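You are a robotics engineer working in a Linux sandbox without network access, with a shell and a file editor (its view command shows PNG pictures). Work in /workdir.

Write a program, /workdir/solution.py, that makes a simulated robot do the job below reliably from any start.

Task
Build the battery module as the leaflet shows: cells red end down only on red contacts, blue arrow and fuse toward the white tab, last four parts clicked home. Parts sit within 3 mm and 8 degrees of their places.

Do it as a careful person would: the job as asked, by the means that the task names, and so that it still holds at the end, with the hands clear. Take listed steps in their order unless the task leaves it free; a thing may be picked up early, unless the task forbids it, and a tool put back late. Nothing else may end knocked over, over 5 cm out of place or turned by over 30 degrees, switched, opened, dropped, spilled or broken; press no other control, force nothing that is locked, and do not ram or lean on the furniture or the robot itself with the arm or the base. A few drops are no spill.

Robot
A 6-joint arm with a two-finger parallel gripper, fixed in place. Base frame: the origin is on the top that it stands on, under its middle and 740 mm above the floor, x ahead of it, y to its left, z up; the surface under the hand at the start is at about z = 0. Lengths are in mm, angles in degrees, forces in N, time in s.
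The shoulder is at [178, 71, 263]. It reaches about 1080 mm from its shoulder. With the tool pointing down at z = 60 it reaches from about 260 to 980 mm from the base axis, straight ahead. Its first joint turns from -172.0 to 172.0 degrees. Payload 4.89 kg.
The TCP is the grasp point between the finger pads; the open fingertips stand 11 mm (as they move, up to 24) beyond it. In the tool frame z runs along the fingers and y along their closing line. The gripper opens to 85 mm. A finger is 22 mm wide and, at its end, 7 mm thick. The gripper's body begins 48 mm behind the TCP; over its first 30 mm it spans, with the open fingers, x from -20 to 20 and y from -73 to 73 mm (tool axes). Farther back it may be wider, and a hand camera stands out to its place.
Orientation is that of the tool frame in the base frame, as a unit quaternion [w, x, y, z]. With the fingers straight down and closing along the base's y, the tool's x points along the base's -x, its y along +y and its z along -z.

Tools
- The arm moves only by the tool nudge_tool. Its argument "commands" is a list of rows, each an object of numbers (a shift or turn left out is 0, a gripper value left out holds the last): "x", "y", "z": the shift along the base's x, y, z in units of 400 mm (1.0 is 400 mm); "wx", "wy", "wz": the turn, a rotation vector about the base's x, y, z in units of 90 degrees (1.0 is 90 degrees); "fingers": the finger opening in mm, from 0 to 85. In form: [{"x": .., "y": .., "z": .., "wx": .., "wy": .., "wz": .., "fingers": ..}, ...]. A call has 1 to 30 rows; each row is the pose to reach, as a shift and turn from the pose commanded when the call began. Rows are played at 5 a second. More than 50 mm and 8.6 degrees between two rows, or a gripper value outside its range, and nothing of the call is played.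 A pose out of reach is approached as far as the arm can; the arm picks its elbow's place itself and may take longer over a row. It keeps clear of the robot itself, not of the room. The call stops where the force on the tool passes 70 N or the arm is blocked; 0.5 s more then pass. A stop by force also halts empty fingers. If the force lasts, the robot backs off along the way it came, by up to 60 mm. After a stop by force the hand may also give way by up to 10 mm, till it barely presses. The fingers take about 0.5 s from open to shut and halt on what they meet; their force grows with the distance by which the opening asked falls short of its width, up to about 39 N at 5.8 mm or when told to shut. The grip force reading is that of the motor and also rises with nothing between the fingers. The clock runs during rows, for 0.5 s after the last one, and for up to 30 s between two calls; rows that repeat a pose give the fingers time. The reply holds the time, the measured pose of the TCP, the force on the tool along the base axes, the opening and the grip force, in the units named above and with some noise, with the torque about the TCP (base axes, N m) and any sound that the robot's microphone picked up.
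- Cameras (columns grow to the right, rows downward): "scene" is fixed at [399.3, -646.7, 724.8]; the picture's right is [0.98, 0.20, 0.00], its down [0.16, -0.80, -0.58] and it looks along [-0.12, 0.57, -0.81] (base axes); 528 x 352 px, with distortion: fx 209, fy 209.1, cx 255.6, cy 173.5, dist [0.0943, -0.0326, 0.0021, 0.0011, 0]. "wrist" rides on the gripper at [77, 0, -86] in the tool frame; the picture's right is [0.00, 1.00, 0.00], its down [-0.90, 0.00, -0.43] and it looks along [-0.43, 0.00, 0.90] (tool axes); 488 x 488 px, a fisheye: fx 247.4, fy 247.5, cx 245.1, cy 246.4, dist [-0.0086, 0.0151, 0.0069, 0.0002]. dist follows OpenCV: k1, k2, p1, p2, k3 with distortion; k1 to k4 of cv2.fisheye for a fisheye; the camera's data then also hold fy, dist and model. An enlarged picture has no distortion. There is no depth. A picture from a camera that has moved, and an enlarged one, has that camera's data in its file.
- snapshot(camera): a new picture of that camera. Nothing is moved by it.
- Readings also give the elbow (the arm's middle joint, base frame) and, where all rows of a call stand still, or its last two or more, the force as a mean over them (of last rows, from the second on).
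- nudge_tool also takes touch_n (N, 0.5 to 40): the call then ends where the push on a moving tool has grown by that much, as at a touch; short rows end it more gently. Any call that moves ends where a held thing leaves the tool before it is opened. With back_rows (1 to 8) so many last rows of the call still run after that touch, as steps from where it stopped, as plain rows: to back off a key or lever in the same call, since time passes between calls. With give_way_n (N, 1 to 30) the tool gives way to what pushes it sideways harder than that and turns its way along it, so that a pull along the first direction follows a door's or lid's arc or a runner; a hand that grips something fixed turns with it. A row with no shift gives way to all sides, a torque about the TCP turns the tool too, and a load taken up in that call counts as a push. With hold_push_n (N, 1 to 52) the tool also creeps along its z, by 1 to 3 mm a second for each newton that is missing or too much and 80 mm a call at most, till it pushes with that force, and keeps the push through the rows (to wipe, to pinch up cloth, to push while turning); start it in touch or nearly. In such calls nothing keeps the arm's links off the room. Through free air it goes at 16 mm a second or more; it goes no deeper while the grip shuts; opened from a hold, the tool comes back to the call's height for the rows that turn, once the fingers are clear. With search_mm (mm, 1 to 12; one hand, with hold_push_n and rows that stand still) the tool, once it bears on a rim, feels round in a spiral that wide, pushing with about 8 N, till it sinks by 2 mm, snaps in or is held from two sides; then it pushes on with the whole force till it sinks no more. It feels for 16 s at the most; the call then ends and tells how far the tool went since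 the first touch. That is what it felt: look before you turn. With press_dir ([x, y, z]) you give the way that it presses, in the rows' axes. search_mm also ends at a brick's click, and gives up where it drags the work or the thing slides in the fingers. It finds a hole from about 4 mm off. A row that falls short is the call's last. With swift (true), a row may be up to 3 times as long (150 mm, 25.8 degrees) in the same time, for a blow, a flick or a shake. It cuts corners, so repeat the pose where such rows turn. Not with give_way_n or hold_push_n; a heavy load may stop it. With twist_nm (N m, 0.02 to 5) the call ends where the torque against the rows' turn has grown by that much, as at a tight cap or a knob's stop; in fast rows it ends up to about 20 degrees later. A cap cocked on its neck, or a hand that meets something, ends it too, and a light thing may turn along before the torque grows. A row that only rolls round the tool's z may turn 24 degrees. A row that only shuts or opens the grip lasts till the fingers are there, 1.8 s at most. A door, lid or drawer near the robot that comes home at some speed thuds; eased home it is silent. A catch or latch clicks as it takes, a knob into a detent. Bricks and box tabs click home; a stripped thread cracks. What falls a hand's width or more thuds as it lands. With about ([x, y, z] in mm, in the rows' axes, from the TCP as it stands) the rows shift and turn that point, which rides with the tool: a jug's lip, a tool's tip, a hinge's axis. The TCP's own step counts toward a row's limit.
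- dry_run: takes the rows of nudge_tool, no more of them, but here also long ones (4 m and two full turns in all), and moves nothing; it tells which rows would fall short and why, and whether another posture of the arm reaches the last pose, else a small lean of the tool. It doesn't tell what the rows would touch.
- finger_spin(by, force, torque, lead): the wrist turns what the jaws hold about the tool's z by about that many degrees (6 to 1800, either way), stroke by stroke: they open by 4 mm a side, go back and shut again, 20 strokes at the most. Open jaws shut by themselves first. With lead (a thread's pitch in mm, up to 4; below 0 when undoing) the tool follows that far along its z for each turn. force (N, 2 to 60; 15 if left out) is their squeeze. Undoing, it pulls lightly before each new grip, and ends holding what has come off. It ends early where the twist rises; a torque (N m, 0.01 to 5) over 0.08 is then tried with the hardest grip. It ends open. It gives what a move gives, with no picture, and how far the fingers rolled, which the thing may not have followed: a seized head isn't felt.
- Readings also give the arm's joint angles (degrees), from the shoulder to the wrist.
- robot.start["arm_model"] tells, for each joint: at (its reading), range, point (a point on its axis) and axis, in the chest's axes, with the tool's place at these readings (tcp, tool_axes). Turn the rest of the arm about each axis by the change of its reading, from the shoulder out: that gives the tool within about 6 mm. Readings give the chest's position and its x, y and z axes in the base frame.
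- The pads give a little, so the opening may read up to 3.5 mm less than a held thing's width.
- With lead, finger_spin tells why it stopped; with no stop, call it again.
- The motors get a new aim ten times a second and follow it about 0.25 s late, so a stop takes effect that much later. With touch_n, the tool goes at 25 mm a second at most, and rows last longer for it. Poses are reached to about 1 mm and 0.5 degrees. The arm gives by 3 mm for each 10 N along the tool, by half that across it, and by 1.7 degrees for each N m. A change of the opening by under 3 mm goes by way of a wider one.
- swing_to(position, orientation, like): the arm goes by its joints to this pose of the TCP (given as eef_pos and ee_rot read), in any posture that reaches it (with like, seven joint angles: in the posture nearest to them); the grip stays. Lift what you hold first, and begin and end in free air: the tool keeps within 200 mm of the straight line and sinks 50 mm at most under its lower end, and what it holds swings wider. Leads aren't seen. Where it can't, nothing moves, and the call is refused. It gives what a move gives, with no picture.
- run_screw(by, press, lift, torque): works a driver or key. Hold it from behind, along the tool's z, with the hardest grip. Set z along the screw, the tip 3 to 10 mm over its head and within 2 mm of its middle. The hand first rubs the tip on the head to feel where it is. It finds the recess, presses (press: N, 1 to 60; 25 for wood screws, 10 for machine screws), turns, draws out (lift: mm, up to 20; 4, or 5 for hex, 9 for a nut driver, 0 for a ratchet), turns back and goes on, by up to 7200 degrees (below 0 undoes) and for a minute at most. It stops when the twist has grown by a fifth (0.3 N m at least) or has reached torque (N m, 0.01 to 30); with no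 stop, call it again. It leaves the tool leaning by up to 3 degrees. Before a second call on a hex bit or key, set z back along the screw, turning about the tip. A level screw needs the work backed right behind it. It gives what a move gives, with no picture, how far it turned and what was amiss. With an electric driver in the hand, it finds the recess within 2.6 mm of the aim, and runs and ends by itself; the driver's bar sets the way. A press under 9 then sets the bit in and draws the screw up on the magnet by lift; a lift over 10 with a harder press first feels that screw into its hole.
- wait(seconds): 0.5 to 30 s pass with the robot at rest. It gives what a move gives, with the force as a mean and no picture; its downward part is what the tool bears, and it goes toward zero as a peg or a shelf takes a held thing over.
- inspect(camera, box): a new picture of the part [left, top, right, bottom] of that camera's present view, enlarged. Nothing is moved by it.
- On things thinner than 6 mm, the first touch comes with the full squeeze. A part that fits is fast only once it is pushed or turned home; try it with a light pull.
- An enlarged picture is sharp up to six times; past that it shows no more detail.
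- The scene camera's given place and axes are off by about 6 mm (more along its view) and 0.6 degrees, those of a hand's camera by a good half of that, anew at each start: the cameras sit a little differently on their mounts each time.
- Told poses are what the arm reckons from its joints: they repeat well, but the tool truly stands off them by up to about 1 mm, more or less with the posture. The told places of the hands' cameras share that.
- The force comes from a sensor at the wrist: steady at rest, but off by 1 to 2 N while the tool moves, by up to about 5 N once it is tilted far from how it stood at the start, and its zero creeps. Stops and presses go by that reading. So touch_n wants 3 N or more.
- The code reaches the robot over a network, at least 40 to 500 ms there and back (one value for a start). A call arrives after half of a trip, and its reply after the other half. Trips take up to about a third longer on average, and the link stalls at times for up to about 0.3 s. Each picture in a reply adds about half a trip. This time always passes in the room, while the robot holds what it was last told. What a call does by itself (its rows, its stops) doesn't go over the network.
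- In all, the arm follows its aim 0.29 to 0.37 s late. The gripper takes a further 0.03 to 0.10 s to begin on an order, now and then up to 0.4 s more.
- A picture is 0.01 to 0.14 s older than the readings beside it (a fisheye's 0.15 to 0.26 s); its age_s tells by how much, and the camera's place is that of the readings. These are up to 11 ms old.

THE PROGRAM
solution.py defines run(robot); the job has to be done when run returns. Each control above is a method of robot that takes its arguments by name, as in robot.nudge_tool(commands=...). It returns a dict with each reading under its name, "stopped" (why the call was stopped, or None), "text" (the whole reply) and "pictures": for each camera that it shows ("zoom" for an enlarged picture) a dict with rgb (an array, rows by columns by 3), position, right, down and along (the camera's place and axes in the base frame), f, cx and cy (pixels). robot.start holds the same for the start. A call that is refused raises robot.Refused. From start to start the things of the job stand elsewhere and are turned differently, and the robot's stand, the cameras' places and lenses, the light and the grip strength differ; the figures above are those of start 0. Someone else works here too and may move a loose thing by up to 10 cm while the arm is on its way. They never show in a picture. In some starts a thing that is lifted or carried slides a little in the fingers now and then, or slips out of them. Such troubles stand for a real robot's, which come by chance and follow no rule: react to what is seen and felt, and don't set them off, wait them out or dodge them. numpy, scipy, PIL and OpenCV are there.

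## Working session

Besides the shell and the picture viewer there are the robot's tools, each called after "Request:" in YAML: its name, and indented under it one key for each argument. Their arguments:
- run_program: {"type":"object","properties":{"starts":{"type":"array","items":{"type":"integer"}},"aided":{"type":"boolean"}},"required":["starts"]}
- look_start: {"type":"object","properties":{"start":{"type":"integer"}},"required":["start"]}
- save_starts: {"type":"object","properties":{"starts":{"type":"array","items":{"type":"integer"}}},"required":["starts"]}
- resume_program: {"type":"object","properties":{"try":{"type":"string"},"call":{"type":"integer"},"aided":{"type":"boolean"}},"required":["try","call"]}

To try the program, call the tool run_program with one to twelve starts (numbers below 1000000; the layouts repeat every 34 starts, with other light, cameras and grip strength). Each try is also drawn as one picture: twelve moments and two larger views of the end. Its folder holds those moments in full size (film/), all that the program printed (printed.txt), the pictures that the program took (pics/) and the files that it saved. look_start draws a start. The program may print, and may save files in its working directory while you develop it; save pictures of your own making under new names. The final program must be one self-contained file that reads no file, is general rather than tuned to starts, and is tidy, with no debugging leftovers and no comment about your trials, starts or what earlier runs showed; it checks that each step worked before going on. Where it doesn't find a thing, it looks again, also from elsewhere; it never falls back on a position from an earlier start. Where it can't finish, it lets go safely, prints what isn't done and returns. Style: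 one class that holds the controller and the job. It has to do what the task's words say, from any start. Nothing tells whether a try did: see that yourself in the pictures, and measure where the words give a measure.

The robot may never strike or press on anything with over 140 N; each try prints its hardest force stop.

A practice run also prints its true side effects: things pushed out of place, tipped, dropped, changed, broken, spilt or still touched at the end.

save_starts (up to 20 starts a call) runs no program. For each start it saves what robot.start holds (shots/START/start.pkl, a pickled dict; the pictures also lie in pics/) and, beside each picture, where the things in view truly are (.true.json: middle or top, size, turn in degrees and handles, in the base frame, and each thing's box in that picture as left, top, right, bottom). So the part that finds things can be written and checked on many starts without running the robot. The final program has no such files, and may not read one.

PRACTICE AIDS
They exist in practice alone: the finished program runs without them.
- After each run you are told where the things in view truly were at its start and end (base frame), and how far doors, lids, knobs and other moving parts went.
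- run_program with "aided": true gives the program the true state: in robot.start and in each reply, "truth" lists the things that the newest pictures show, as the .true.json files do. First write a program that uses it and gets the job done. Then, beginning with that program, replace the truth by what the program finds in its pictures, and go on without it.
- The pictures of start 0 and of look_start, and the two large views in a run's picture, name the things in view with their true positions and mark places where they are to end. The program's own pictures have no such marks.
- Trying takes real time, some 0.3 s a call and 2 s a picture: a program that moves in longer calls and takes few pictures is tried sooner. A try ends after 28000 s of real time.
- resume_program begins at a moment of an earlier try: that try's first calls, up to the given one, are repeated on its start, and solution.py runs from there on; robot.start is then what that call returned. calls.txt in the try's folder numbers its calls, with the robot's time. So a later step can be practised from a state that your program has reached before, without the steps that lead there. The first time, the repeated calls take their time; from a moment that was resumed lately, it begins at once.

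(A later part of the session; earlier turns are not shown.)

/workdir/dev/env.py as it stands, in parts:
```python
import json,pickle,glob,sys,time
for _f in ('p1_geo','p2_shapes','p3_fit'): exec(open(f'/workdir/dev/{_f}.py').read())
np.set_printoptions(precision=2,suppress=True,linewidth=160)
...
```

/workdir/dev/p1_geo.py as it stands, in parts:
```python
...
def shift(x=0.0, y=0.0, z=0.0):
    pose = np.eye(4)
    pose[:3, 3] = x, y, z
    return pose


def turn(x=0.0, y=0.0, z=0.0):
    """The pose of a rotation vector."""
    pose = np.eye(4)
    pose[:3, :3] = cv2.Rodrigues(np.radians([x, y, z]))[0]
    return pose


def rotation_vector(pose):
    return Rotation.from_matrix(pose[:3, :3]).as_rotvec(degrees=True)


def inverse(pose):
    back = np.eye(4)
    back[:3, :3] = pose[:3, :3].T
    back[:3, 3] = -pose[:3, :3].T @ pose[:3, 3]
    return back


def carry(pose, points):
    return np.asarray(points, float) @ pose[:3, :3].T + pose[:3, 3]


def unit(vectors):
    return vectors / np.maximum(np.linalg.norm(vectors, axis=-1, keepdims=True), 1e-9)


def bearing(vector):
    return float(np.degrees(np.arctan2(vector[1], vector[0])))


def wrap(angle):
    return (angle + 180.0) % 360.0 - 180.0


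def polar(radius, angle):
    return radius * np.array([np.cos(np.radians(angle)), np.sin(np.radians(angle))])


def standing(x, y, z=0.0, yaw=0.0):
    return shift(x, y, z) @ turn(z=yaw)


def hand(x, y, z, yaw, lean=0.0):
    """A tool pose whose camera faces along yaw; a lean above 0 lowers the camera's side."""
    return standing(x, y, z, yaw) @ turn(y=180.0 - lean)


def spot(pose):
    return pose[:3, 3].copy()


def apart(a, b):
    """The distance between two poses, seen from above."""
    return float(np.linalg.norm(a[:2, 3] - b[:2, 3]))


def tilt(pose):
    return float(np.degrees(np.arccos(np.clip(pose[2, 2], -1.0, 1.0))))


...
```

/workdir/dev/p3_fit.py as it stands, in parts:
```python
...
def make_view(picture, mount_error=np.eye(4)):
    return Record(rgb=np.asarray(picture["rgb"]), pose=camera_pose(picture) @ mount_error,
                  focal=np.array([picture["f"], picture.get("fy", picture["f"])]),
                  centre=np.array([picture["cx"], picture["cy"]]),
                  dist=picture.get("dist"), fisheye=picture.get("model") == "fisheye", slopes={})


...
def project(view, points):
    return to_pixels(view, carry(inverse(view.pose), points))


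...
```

View /workdir/dev/m.png

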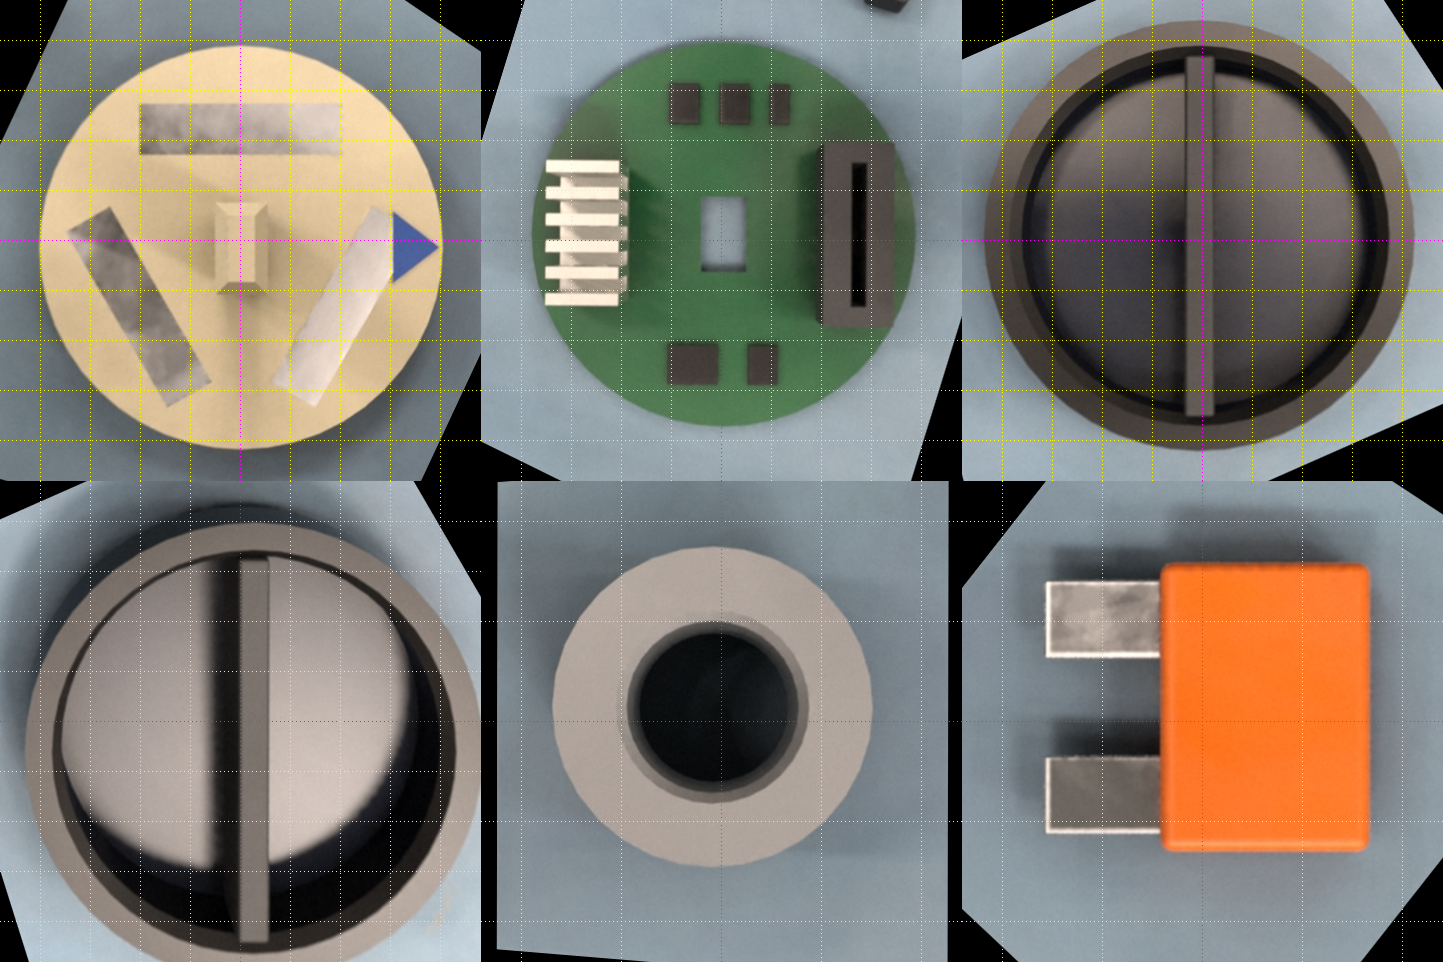

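```bash
cd /workdir; cat > dev/p2_shapes.py <<'E'

# ---------------------------------------------------------------- the parts, as convex solids and flat marks

def circle(radius, z, at=(0, 0), corners=36):
    return np.array([[*(polar(radius, a) + at), z] for a in np.linspace(0, 360, corners, endpoint=False)])


def rectangle(x0, x1, y0, y1, z):
    return np.array([[x0, y0, z], [x1, y0, z], [x1, y1, z], [x0, y1, z]], float)


def prism(lower, top, drawn=True):
    upper = lower * [1, 1, 0] + [0, 0, top]
    sides = unit(np.roll(lower, -1, axis=0) - lower)[:, [1, 0, 2]] * [1, -1, 0]
    low, high = lower.min(axis=0), upper.max(axis=0)
    return Record(lower=lower, upper=upper, round=len(lower) > 4, drawn=drawn,
                  middle=(low + high) / 2, half=(high - low) / 2,
                  normals=np.vstack([sides, [0, 0, 1], [0, 0, -1]]),
                  offsets=np.append(np.sum(sides * lower, axis=1), [top, -lower[0, 2]]))


def disc(radius, z0, z1, at=(0, 0), drawn=True):
    return prism(circle(radius, z0, at, 36 if radius > 6 else 12), z1, drawn)


def block(x0, x1, y0, y1, z0, z1, drawn=True):
    return prism(rectangle(x0, x1, y0, y1, z0), z1, drawn)


def shape_of(solids, marks=(), spacing=2.0):
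    return Record(solids=solids, marks=marks, spacing=spacing, height=max(s.upper[0, 2] for s in solids))


def distance(solids, points):
    """From each point to the nearest of the solids; below 0 inside."""
    nearest = np.full(points.shape[:-1], np.inf)
    for solid in solids:
        off = np.abs(points - solid.middle)
        if solid.round:
            off = np.stack([np.hypot(off[..., 0], off[..., 1]), off[..., 2]], axis=-1) - solid.half[1:]
        else:
            off = off - solid.half
        nearest = np.minimum(nearest, np.linalg.norm(np.maximum(off, 0), axis=-1) + np.minimum(off.max(axis=-1), 0))
    return nearest


CONTACT_Z, RIM_Z, PITCH, RACK_Z = 16.5, 22.0, 27.0, 6.0
POCKETS = [polar(PITCH, angle) for angle in range(0, 360, 60)] + [np.zeros(2)]

SHAPES = {
    "base": shape_of([disc(43, 8, CONTACT_Z, drawn=False)]
                     + [disc(4.7, CONTACT_Z, 35, polar(35.7, a), False) for a in range(30, 360, 60)]
                     + [disc(2.0, CONTACT_Z, 31, polar(15.6, a), False) for a in range(30, 360, 60)],
                     [circle(10.5, CONTACT_Z, at) for at in POCKETS]),
    "fixture": shape_of([block(-70, 70, -70, 70, 0, 8), block(-56, 56, -14, 14, 8, 24), block(-14, 14, -56, 56, 8, 24),
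                         disc(43, 8, 36)]),
    "cell": shape_of([disc(13, 0, 50), disc(13, 50, 65)]),
    "bus plate": shape_of([disc(40, 6, 10), block(-4, 4, -7, 7, 10, 52)],
                          [np.array([[30.5, -7, 10.2], [39.5, 0, 10.2], [30.5, 7, 10.2]])]
                          + [carry(turn(z=a), rectangle(-20.2, 20.2, 18.4, 28.4, 10.2)) for a in (0, 120, 240)], 3.0),
    "sleeve": shape_of([disc(16, 0, 26)], [circle(9.0, 26)]),
    "board": shape_of([disc(38.5, 0, 3), block(18, 32, -16.7, 16.7, 3, 17), block(-31.5, -18.5, -13.3, 13.3, 3, 20)],
                      [rectangle(-4.4, 4.4, -7.4, 7.4, 3), rectangle(23.6, 26.4, -13.3, 13.3, 17)], 2.5),
    "cap": shape_of([disc(12.5, 0, 18)]),
    "fuse": shape_of([block(-4.5, 4.5, -14.5, 14.5, 12, 33), block(-0.8, 0.8, -12.6, -5, 0, 12),
                      block(-0.8, 0.8, 5, 12.6, 0, 12)], spacing=1.2),
    "case": shape_of([disc(43, 0, 136)], [circle(41, 136)], 4.0),
    "lid": shape_of([disc(40.6, 0, 11, drawn=False), disc(43, 11, 14)],
                    [circle(38, 14), rectangle(-2.6, 2.6, -36, 36, 14)], 3.0),
}

E
cat > dev/p5_arm.py <<'E'

# ---------------------------------------------------------------- the arm and the hand, as balls

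SHOULDER = np.array([60.0, 0.0, 263.0])
UPPER_ARM, FOREARM, WRIST_SIDE, WRIST_LINK, TOOL_LENGTH = 425.0, 392.0, 134.0, 100.0, 242.0
ROLL_LIMIT = 170.0
STAND = [block(-148, 148, -175, 175, 70, 100), disc(95, 0, 100), disc(75, 100, 335, SHOULDER[:2])]
MAST = [disc(30, 100, 1200, (-105, -140))]
OPEN = 85.0


def tip_length(opening):
    """How far the fingertips stand beyond the TCP."""
    return float(np.interp(opening, [0, 14, 26, 40, 60, 85], [24.1, 24.4, 23.9, 22.6, 18.8, 10.7]))


def finger_solids(opening):
    tip, inner = tip_length(opening), max(opening, 0.0) / 2
    parts = ((11.5, inner - 0.3, inner + 9, tip - 38, tip + 0.5), (14, inner + 3, inner + 32, tip - 60, tip - 24))
    return [block(-w, w, *sorted((side * y0, side * y1)), z0, z1) for w, y0, y1, z0, z1 in parts for side in (1, -1)] \
        + [block(-21, 21, -74, 74, -150, -47)]


def hand_balls(opening):
    """Rows of x, y, z, radius and the room that the ball should have, in the tool's frame."""
    tip, inner = tip_length(opening), opening / 2
    finger = [(x, inner + 3.6, tip - back, 3.6, 3) for x in (-7.6, 0, 7.6) for back in (3.6, 12, 20)]
    finger += [(x, inner + 8, tip - 30, 8, 4) for x in (-5, 5)]
    finger += [(0, inner + 18, tip - 46, 14, 5), (0, inner / 2 + 38, -64, 16, 8), (0, inner / 3 + 10, -58, 20, 8)]
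    body = [(0, 0, z, 40, 12) for z in (-100, -130, -165, -200)]
    cameras = [(84, 0, -98, 23, 12), (55, 0, -110, 14, 12), (-52, 0, -90, 26, 12)]
    return np.array(finger + [(x, -y, z, r, room) for x, y, z, r, room in finger] + body + cameras, float)


def posture(poses):
    """For a stack of tool poses: whether the arm reaches each, the last joint's angle and the links' balls."""
    ahead = poses[:, :3, 2]
    wrist = poses[:, :3, 3] - TOOL_LENGTH * ahead
    out = wrist - SHOULDER
    radius = np.hypot(out[:, 0], out[:, 1])
    swing = np.arctan2(out[:, 1], out[:, 0]) - np.arcsin(np.minimum(WRIST_SIDE / np.maximum(radius, 1.0), 1.0))
    side = np.column_stack([-np.sin(swing), np.cos(swing), np.zeros(len(poses))])
    link = unit(np.cross(ahead, side))
    bend = wrist - WRIST_LINK * link
    chord = bend - WRIST_SIDE * side - SHOULDER
    span = np.linalg.norm(chord, axis=1, keepdims=True)
    along = (UPPER_ARM ** 2 - FOREARM ** 2 + span ** 2) / (2 * span)
    across = np.sqrt(np.maximum(UPPER_ARM ** 2 - along ** 2, 0.0))
    elbow = SHOULDER + along * unit(chord) + across * np.cross(unit(chord), side)
    facing = -poses[:, :3, 0]
    roll = np.degrees(np.arctan2(-np.sum(np.cross(facing, link) * ahead, axis=1), np.sum(facing * link, axis=1)))
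    reached = (span[:, 0] > 170) & (span[:, 0] < UPPER_ARM + FOREARM - 8) & (radius > WRIST_SIDE + 60)
    centres = [wrist, wrist - 50 * link, bend, bend - 65 * side, bend - 130 * side]
    centres += [elbow + share * (SHOULDER + chord - elbow) for share in np.linspace(0, 0.85, 6)]
    radii = [52, 46, 52, 50, 56] + [60] + [46] * 5
    return reached & (np.abs(roll) < ROLL_LIMIT), roll, np.stack(centres, axis=1), np.array(radii, float)


def leaning(pose):
    """A tool pose as the rotation vector that leans it from straight down, and its yaw before that."""
    lean = unit(np.cross([0.0, 0.0, -1.0], pose[:3, 2])) * (180.0 - tilt(pose))
    return lean, bearing(-(turn(*-lean) @ pose)[:3, 0])


def straight(start, goal, step=45.0, step_turn=8.0):
    """The poses after start on the direct way to the goal."""
    move, twist = spot(goal) - spot(start), rotation_vector(goal @ inverse(start))
    count = max(1, int(np.ceil(max(np.linalg.norm(move) / step, np.linalg.norm(twist) / step_turn))))
    poses = []
    for share in np.arange(1, count + 1) / count:
        poses.append(turn(*(twist * share)) @ start)
        poses[-1][:3, 3] = spot(start) + move * share
    return poses


def swing_round(start, goal, bulge):
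    """The poses after start on a way round the first joint that keeps the last joint within its range."""
    ends = []
    for pose, roll in zip((start, goal), posture(np.array([start, goal]))[1]):
        out, (lean, yaw) = spot(pose) - SHOULDER, leaning(pose)
        azimuth = bearing(out)
        plain_yaw = azimuth - 15.0 - roll
        ends.append(np.array([np.hypot(out[0], out[1]), azimuth, pose[2, 3], plain_yaw + wrap(yaw - plain_yaw), *lean]))
    change = ends[1] - ends[0]
    length = np.linalg.norm([abs(change[0]) + 3 * bulge, np.radians(change[1]) * (max(ends[0][0], ends[1][0]) + bulge),
                             change[2]])
    count = max(1, int(np.ceil(max(length / 45.0, np.linalg.norm(change[3:]) / 7.5))))
    poses = []
    for share in np.arange(1, count + 1) / count:
        radius, azimuth, z, yaw, *lean = ends[0] + change * share
        place = SHOULDER[:2] + polar(radius + bulge * np.sin(np.pi * share), azimuth)
        poses.append(shift(*place, z) @ turn(*lean) @ hand(0, 0, 0, yaw))
    return poses


def rows_between(start, poses):
    """The rows of nudge_tool for these poses, with the turn carried on past half a circle."""
    rows, before = [], np.zeros(3)
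    for pose in poses:
        twist = rotation_vector(pose @ inverse(start))
        before = min(twist, twist - 360.0 * unit(twist), key=lambda option: np.linalg.norm(option - before))
        values = np.append((spot(pose) - spot(start)) / 400.0, before / 90.0)
        rows.append(dict(zip(("x", "y", "z", "wx", "wy", "wz"), map(float, values))))
    return rows

E
cat > dev/p6_motion.py <<'E'

class ModuleBuilder:
    """The controller and the job.  A step that goes wrong raises RuntimeError and is tried anew."""

    def __init__(self, robot):
        self.robot = robot
        self.reading = robot.start
        self.aim = self.tool
        self.opening = OPEN
        self.lens = make_view(robot.start["pictures"]["wrist"])
        self.mount = inverse(self.tool) @ self.lens.pose
        self.mount_error = np.eye(4)
        self.table_colour = None
        self.base = None
        self.fixed = []
        self.things = []
        self.built = []
        self.held = None
        self.sounds = ""

    # ------------------------------------------------------------ readings and plain moves

    @property
    def tool(self):
        w, x, y, z = self.reading["ee_rot"]
        pose = shift(*self.reading["eef_pos"])
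        pose[:3, :3] = Rotation.from_quat([x, y, z, w]).as_matrix()
        return pose

    @property
    def force(self):
        return np.array(self.reading["wrist_force"])

    @property
    def gap(self):
        return self.reading["finger_gap"]

    def play(self, poses, **options):
        """Moves through poses that lie a row apart.  Returns whether the last one was reached."""
        for first in range(0, len(poses), 30):
            part = poses[first:first + 30]
            rows = [{**row, "fingers": float(self.opening)} for row in rows_between(self.aim, part)]
            self.reading = self.robot.nudge_tool(commands=rows, **options)
            self.sounds += " " + str(self.reading.get("sound", ""))
            cut = bool(self.reading["stopped"]) or "out of reach" in self.reading["text"]
            self.aim = self.tool if cut else part[-1]
            if cut:
                return False
        return True

    def arrive(self, poses):
        """Plays a way through free air.  It ends with a short row, which the arm meets most exactly, and a rest."""
        goal, before = poses[-1], ([self.aim] + poses)[-2]
        back = spot(before) - spot(goal)
        last = shift(*(3.0 * unit(back) if np.linalg.norm(back) > 3.0 else (0, 0, 3.0))) @ goal
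        if not self.play(poses[:-1] + [last, goal, goal]):
            raise RuntimeError(f"the arm did not get there ({self.reading['stopped'] or 'out of reach'})")
        if np.linalg.norm(self.force) < 6:
            self.aim = self.tool

    def move(self, goal, step=45.0):
        self.arrive(straight(self.aim, goal, step))

    def feel(self, goal, push=5.0, step=5.0):
        """Moves slowly toward the goal.  Returns whether it touched something on the way."""
        return not self.play(straight(self.aim, goal, step), touch_n=push)

    def set_fingers(self, opening):
        self.opening = min(opening, OPEN)
        self.play([self.aim] * 3)

    # ------------------------------------------------------------ planning ways

    def obstacles(self, but=None):
        things = [thing for thing in self.fixed + self.things + self.built if thing is not but]
        return [(thing.pose, thing.solids) for thing in things] + [(np.eye(4), STAND + MAST)]

    def room(self, poses, opening, load=None, but=None):
        """For each tool pose, the least clearance as a share of what it should be: 1 is enough."""
        poses = np.array(poses)
        reached, _, links, radii = posture(poses)
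        balls = hand_balls(opening)
        off_table = balls[:, 4] > 3
        if load is not None:
            balls, off_table = np.vstack([balls, load]), np.append(off_table, np.zeros(len(load), bool))
        centres = np.concatenate([np.einsum("nij,bj->nbi", poses[:, :3, :3], balls[:, :3]) + poses[:, None, :3, 3],
                                  links], axis=1)
        gaps = np.where(np.append(off_table, np.ones(len(radii), bool)), centres[..., 2], np.inf)
        for pose, solids in self.obstacles(but):
            local = carry(inverse(pose), centres)
            near = np.linalg.norm(local, axis=-1) < 130 + max(np.linalg.norm(np.abs(s.middle) + s.half) for s in solids)
            gaps[near] = np.minimum(gaps[near], distance(solids, local[near]))
        share = (gaps - np.append(balls[:, 3], radii)) / np.append(balls[:, 4], np.full(len(radii), 20.0))
        return np.where(reached, np.minimum(share.min(axis=1), 3.0), -9.0)

    def load_balls(self):
        """The rims of the held part, as rows like those of hand_balls."""
        if self.held is None:
            return None
        rims = np.vstack([ring[::3 if s.round else 1] for s in self.held.solids for ring in (s.lower, s.upper)])
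        return np.column_stack([carry(self.held.in_hand, rims), np.tile([3.0, 12.0], (len(rims), 1))])

    def in_reach(self, poses):
        picks = np.unique(np.linspace(0, len(poses) - 1, 30).round().astype(int))
        reply = self.robot.dry_run(commands=rows_between(self.aim, [poses[k] for k in picks]))
        return "fall short" not in reply["text"]

    def way_to(self, goal):
        """The lowest clear way: back along the fingers, round the first joint, and in along the fingers."""
        start, load = self.aim, self.load_balls()
        opening = max(self.gap, 0.0) if self.held else self.opening
        needed = min(1.0, 0.9 * self.room([start, goal], opening, load).min() - 0.05)
        lowest, checks = min(start[2, 3], goal[2, 3]), 0
        for rise, bulge in sorted(itertools.product(range(0, 400, 40), (0, 80, 160)), key=lambda pair: pair[0] + pair[1]):
            up, over = (pose @ shift(z=min(lowest + rise - pose[2, 3], 400) / pose[2, 2]) if lowest + rise > pose[2, 3]
                        else pose for pose in (start, goal))
            crossing = swing_round(up, over, bulge)
            way = (straight(start, up) if up is not start else []) + crossing \
                + (straight(over, goal) if over is not goal else [])
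            fine = [pose for a, b in zip([start] + way, way) for pose in straight(a, b, 16.0)]
            if self.room(fine, opening, load).min() >= max(needed, -1.0) and \
                    self.room(crossing, opening, load).min() >= (needed if rise == 0 else 1.0):
                if self.in_reach(way):
                    return way
                checks += 1
                if checks == 6:
                    break
        return None

    def travel(self, goal):
        way = self.way_to(goal)
        if way is None:
            raise RuntimeError("there is no clear way")
        self.arrive(way)

    def travel_to_any(self, goals):
        """Goes to the first of the goals that a clear way leads to, and returns it."""
        opening = max(self.gap, 0.0) if self.held else self.opening
        rooms = self.room(goals, opening, self.load_balls())
        for goal in [goal for goal, room in zip(goals, rooms) if room >= 1][:8]:
            way = self.way_to(goal)
            if way is not None:
                self.arrive(way)
                return goal
        raise RuntimeError("there is no clear way")

    def effort(self, goals):
        """How far the last joint has to turn for each goal."""
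        rolls = posture(np.array([self.aim, *goals]))[1]
        return np.abs(rolls[1:] - rolls[0])

    # ------------------------------------------------------------ looking

    def snapshot(self):
        return make_view(self.robot.snapshot(camera="wrist")["pictures"]["wrist"], self.mount_error)

    def close_up(self, points, margin=8.0):
        """An enlarged picture of these points, with the hand as a screen before what lies behind it."""
        self.lens.pose = self.tool @ self.mount @ self.mount_error
        pixels = project(self.lens, points)
        nearest = np.linalg.norm(points - spot(self.lens.pose), axis=1).min()
        half = max(np.ptp(pixels, axis=0).max() / 2 + margin * self.lens.focal[0] / nearest, 30.0)
        size = np.array(self.lens.rgb.shape[1::-1])
        middle = np.clip((pixels.min(axis=0) + pixels.max(axis=0)) / 2, 40, size - 40)
        box = [*np.maximum(middle - half, 0), *np.minimum(middle + half, size)]
        reply = self.robot.inspect(camera="wrist", box=[int(round(edge)) for edge in box])
        view = make_view(reply["pictures"]["zoom"], self.mount_error)
        view.screens = [(self.tool, finger_solids(self.gap))]
        return view

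    def overview(self, place):
        """A wide picture from high above the place, or from as near to that as the arm gets."""
        middle = SHOULDER[:2] + polar(600, bearing(place - SHOULDER[:2]) * 0.8)
        goals = []
        for share in (0.0, 0.2, 0.4, 0.6):
            eye = place + share * (middle - place)
            yaws = range(0, 360, 30) if self.base is None else bearing(self.base[:3, 0]) + np.array([180, 0, 150, 210])
            ring = [hand(*(eye + polar(self.mount[0, 3], yaw)), 340, yaw) for yaw in yaws]
            goals += [ring[k] for k in np.argsort(self.effort(ring), kind="stable")] if self.base is None else ring
        self.travel_to_any(goals)
        return self.snapshot()

E
cat > dev/t_collect.py <<'E'
    def collect(self):
        import pickle
        T = list(self.robot.start['truth'])
        P = np.array([t['centre'][:2] for t in T if t['name'] != 'module leaflet'])
        self.move(shift(z=345 - self.aim[2, 3]) @ self.aim)
        out = []
        def keep(r): out.append(r); T.extend(r['truth'])
        snap = self.robot.snapshot
        insp = self.robot.inspect
        class R:
            pass
        real = self.robot
        class Wrap:
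            def __getattr__(s, k):
                f = getattr(real, k)
                if k in ('snapshot', 'inspect'):
                    def g(**kw):
                        r = f(**kw); keep(r); return r
                    return g
                return f
        self.robot = Wrap()
        self.overview(P.mean(0))
        b = [t for t in T if t['name'] == 'contact base']
        if not b:
            self.robot.inspect(camera='wrist', box=[190, 110, 300, 220]); out.pop(); b = [t for t in T if t['name'] == 'contact base']
        if not b:
            self.robot.inspect(camera='wrist', box=[170, 60, 320, 260]); out.pop(); b = [t for t in T if t['name'] == 'contact base']
        b = b[-1]
        self.base = standing(*b['centre'][:2], 0, b['yaw'] - 90) @ shift(-3.5)
        for y in (240, 0, -240):
            self.overview(carry(self.base, [0, y, 0])[:2])
        x, y = self.base[:2, 3]
        az = bearing(spot(self.base) - SHOULDER) - 15
        pts = carry(self.base, circle(43, 16))
        for roll, z in ((135, 200), (45, 110), (-45, 200), (-135, 110)):
            self.travel(hand(x, y, 200, az - roll))
            if z < 200: self.move(hand(x, y, z, az - roll))
            self.close_up(pts)
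            if z < 200: self.move(hand(x, y, 200, az - roll))
        print('err', spot(self.tool) - spot(hand(x, y, 200, az - roll)), 'roll', self.reading['joint angles'][-1])
        pickle.dump(dict(start=real.start, out=out, base=b), open('survey.pkl', 'wb'))


def run(robot):
    ModuleBuilder(robot).collect()
E
cat dev/p1_geo.py dev/p2_shapes.py dev/p3_fit.py dev/p5_arm.py dev/p6_motion.py dev/t_collect.py > solution.py
sed -i "s/('p1_geo','p2_shapes','p3_fit')/('p1_geo','p2_shapes','p3_fit','p5_arm')/" dev/env.py
cat > /tmp/a.py <<'E'
exec(open('/workdir/dev/env.py').read())
for P,e in ((hand(382.8,-276.6,310.7,0),'-59 elbow 31.9, 59.9, 683.0'),(hand(400.2,-69.9,74.9,-170,45),'158.1'),(hand(430.1,-299.3,300.1,-90),'34.7')):
    ok,roll,c,r=posture(P[None]);print(ok,roll,c[0,5],e)
E
python3 /tmp/a.py
```

```text
[ True] [-58.97] [ 25.79  56.86 682.79] -59 elbow 31.9, 59.9, 683.0
[ True] [158.] [248.16 -67.52 638.05] 158.1
[ True] [34.69] [ 55.94   5.87 687.94] 34.7
```

Request:
run_program:
  starts: [35,48]
  aided: true

```text
start 35: the program ran to its end; ended at 40 s after 35 calls; force stops 0; side effects: none; picture: runs/010_start35/film.png
truly, at the start (base frame, mm): green battery cell middle [389.0, -804.0, 33.0], turned -119.0 degrees; green battery cell middle [358.0, -662.0, 33.0], turned 171.0 degrees; green battery cell middle [282.0, -746.0, 33.0], turned 31.0 degrees; green battery cell middle [388.0, -585.0, 33.0], turned -27.0 degrees; green battery cell middle [573.0, -695.0, 39.0], turned 163.0 degrees; green battery cell middle [539.0, -656.0, 39.0], turned -174.0 degrees; green battery cell middle [543.0, -570.0, 13.0], turned 135.0 degrees; bus plate middle [337.0, -332.0, 27.0], turned -77.0 degrees; spacer sleeve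 middle [-12.0, -263.0, 13.0], turned 44.0 degrees; guard board middle [433.0, -444.0, 10.0], turned 57.0 degrees; retainer cap middle [159.0, -555.0, 9.0], turned -173.0 degrees; orange fuse middle [215.0, -289.0, 5.0], turned 10.0 degrees; module case middle [225.0, -688.0, 68.0], turned -56.0 degrees; module lid middle [18.0, -406.0, 7.0], turned -142.0 degrees; module leaflet middle [36.0, -750.0, 133.0], turned 134.0 degrees; board rest middle [134.0, -431.0, 5.0], turned 135.0 degrees
truly, at the end (base frame, mm): green battery cell middle [389.0, -804.0, 33.0], turned -119.0 degrees; green battery cell middle [358.0, -662.0, 33.0], turned 171.0 degrees; green battery cell middle [282.0, -746.0, 33.0], turned 31.0 degrees; green battery cell middle [388.0, -585.0, 33.0], turned -27.0 degrees; green battery cell middle [573.0, -695.0, 39.0], turned 163.0 degrees; green battery cell middle [539.0, -656.0, 39.0], turned -174.0 degrees; green battery cell middle [543.0, -570.0, 13.0], turned 135.0 degrees; bus plate middle [337.0, -332.0, 27.0], turned -77.0 degrees; spacer sleeve middle [-12.0, -263.0, 13.0], turned 44.0 degrees; guard board middle [433.0, -444.0, 10.0], turned 57.0 degrees; retainer cap middle [159.0, -555.0, 9.0], turned -173.0 degrees; orange fuse middle [215.0, -289.0, 5.0], turned 10.0 degrees; module case middle [225.0, -688.0, 68.0], turned -56.0 degrees; module lid middle [18.0, -406.0, 7.0], turned -142.0 degrees; contact base middle [278.0, -500.0, 22.0], turned 135.0 degrees; board rest middle [134.0, -431.0, 5.0], turned 135.0 degrees
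err [0.07487373 0.27487373 0.5       ] roll -134.1

start 48: the program ran to its end; ended at 45 s after 29 calls; force stops 0; side effects: none; picture: runs/010_start48/film.png
truly, at the start (base frame, mm): green battery cell middle [798.0, -241.0, 33.0], turned 157.0 degrees; green battery cell middle [676.0, -303.0, 39.0], turned 143.0 degrees; green battery cell middle [644.0, -382.0, 33.0], turned -24.0 degrees; green battery cell middle [523.0, -323.0, 33.0], turned 153.0 degrees; green battery cell middle [702.0, -247.0, 39.0], turned -148.0 degrees; green battery cell middle [554.0, -99.0, 33.0], turned -22.0 degrees; green battery cell middle [493.0, -139.0, 33.0], turned 95.0 degrees; bus plate middle [351.0, -137.0, 27.0], turned 28.0 degrees; spacer sleeve middle [234.0, -246.0, 13.0], turned 37.0 degrees; guard board middle [248.0, -359.0, 16.0], turned 34.0 degrees; retainer cap middle [48.0, -517.0, 9.0], turned -51.0 degrees; orange fuse middle [55.0, -241.0, 5.0], turned 158.0 degrees; module case middle [541.0, -413.0, 68.0], turned -158.0 degrees; module lid middle [48.0, -392.0, 7.0], turned -168.0 degrees; module leaflet middle [486.0, -606.0, 133.0], turned 173.0 degrees; board rest middle [206.0, -375.0, 5.0], turned 177.0 degrees
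truly, at the end (base frame, mm): green battery cell middle [798.0, -241.0, 33.0], turned 157.0 degrees; green battery cell middle [676.0, -303.0, 39.0], turned 143.0 degrees; green battery cell middle [644.0, -382.0, 33.0], turned -24.0 degrees; green battery cell middle [523.0, -323.0, 33.0], turned 153.0 degrees; green battery cell middle [702.0, -247.0, 39.0], turned -148.0 degrees; green battery cell middle [554.0, -99.0, 33.0], turned -22.0 degrees; green battery cell middle [493.0, -139.0, 33.0], turned 95.0 degrees; bus plate middle [351.0, -137.0, 27.0], turned 28.0 degrees; spacer sleeve middle [234.0, -246.0, 13.0], turned 37.0 degrees; guard board middle [248.0, -359.0, 16.0], turned 34.0 degrees; retainer cap middle [48.0, -517.0, 9.0], turned -51.0 degrees; orange fuse middle [55.0, -241.0, 5.0], turned 158.0 degrees; module case middle [541.0, -413.0, 68.0], turned -158.0 degrees; module lid middle [48.0, -392.0, 7.0], turned -168.0 degrees; contact base middle [400.0, -306.0, 22.0], turned 180.0 degrees; board rest middle [206.0, -375.0, 5.0], turned 177.0 degrees
err [ 0.1  0.  -0.9] roll -137.1
```

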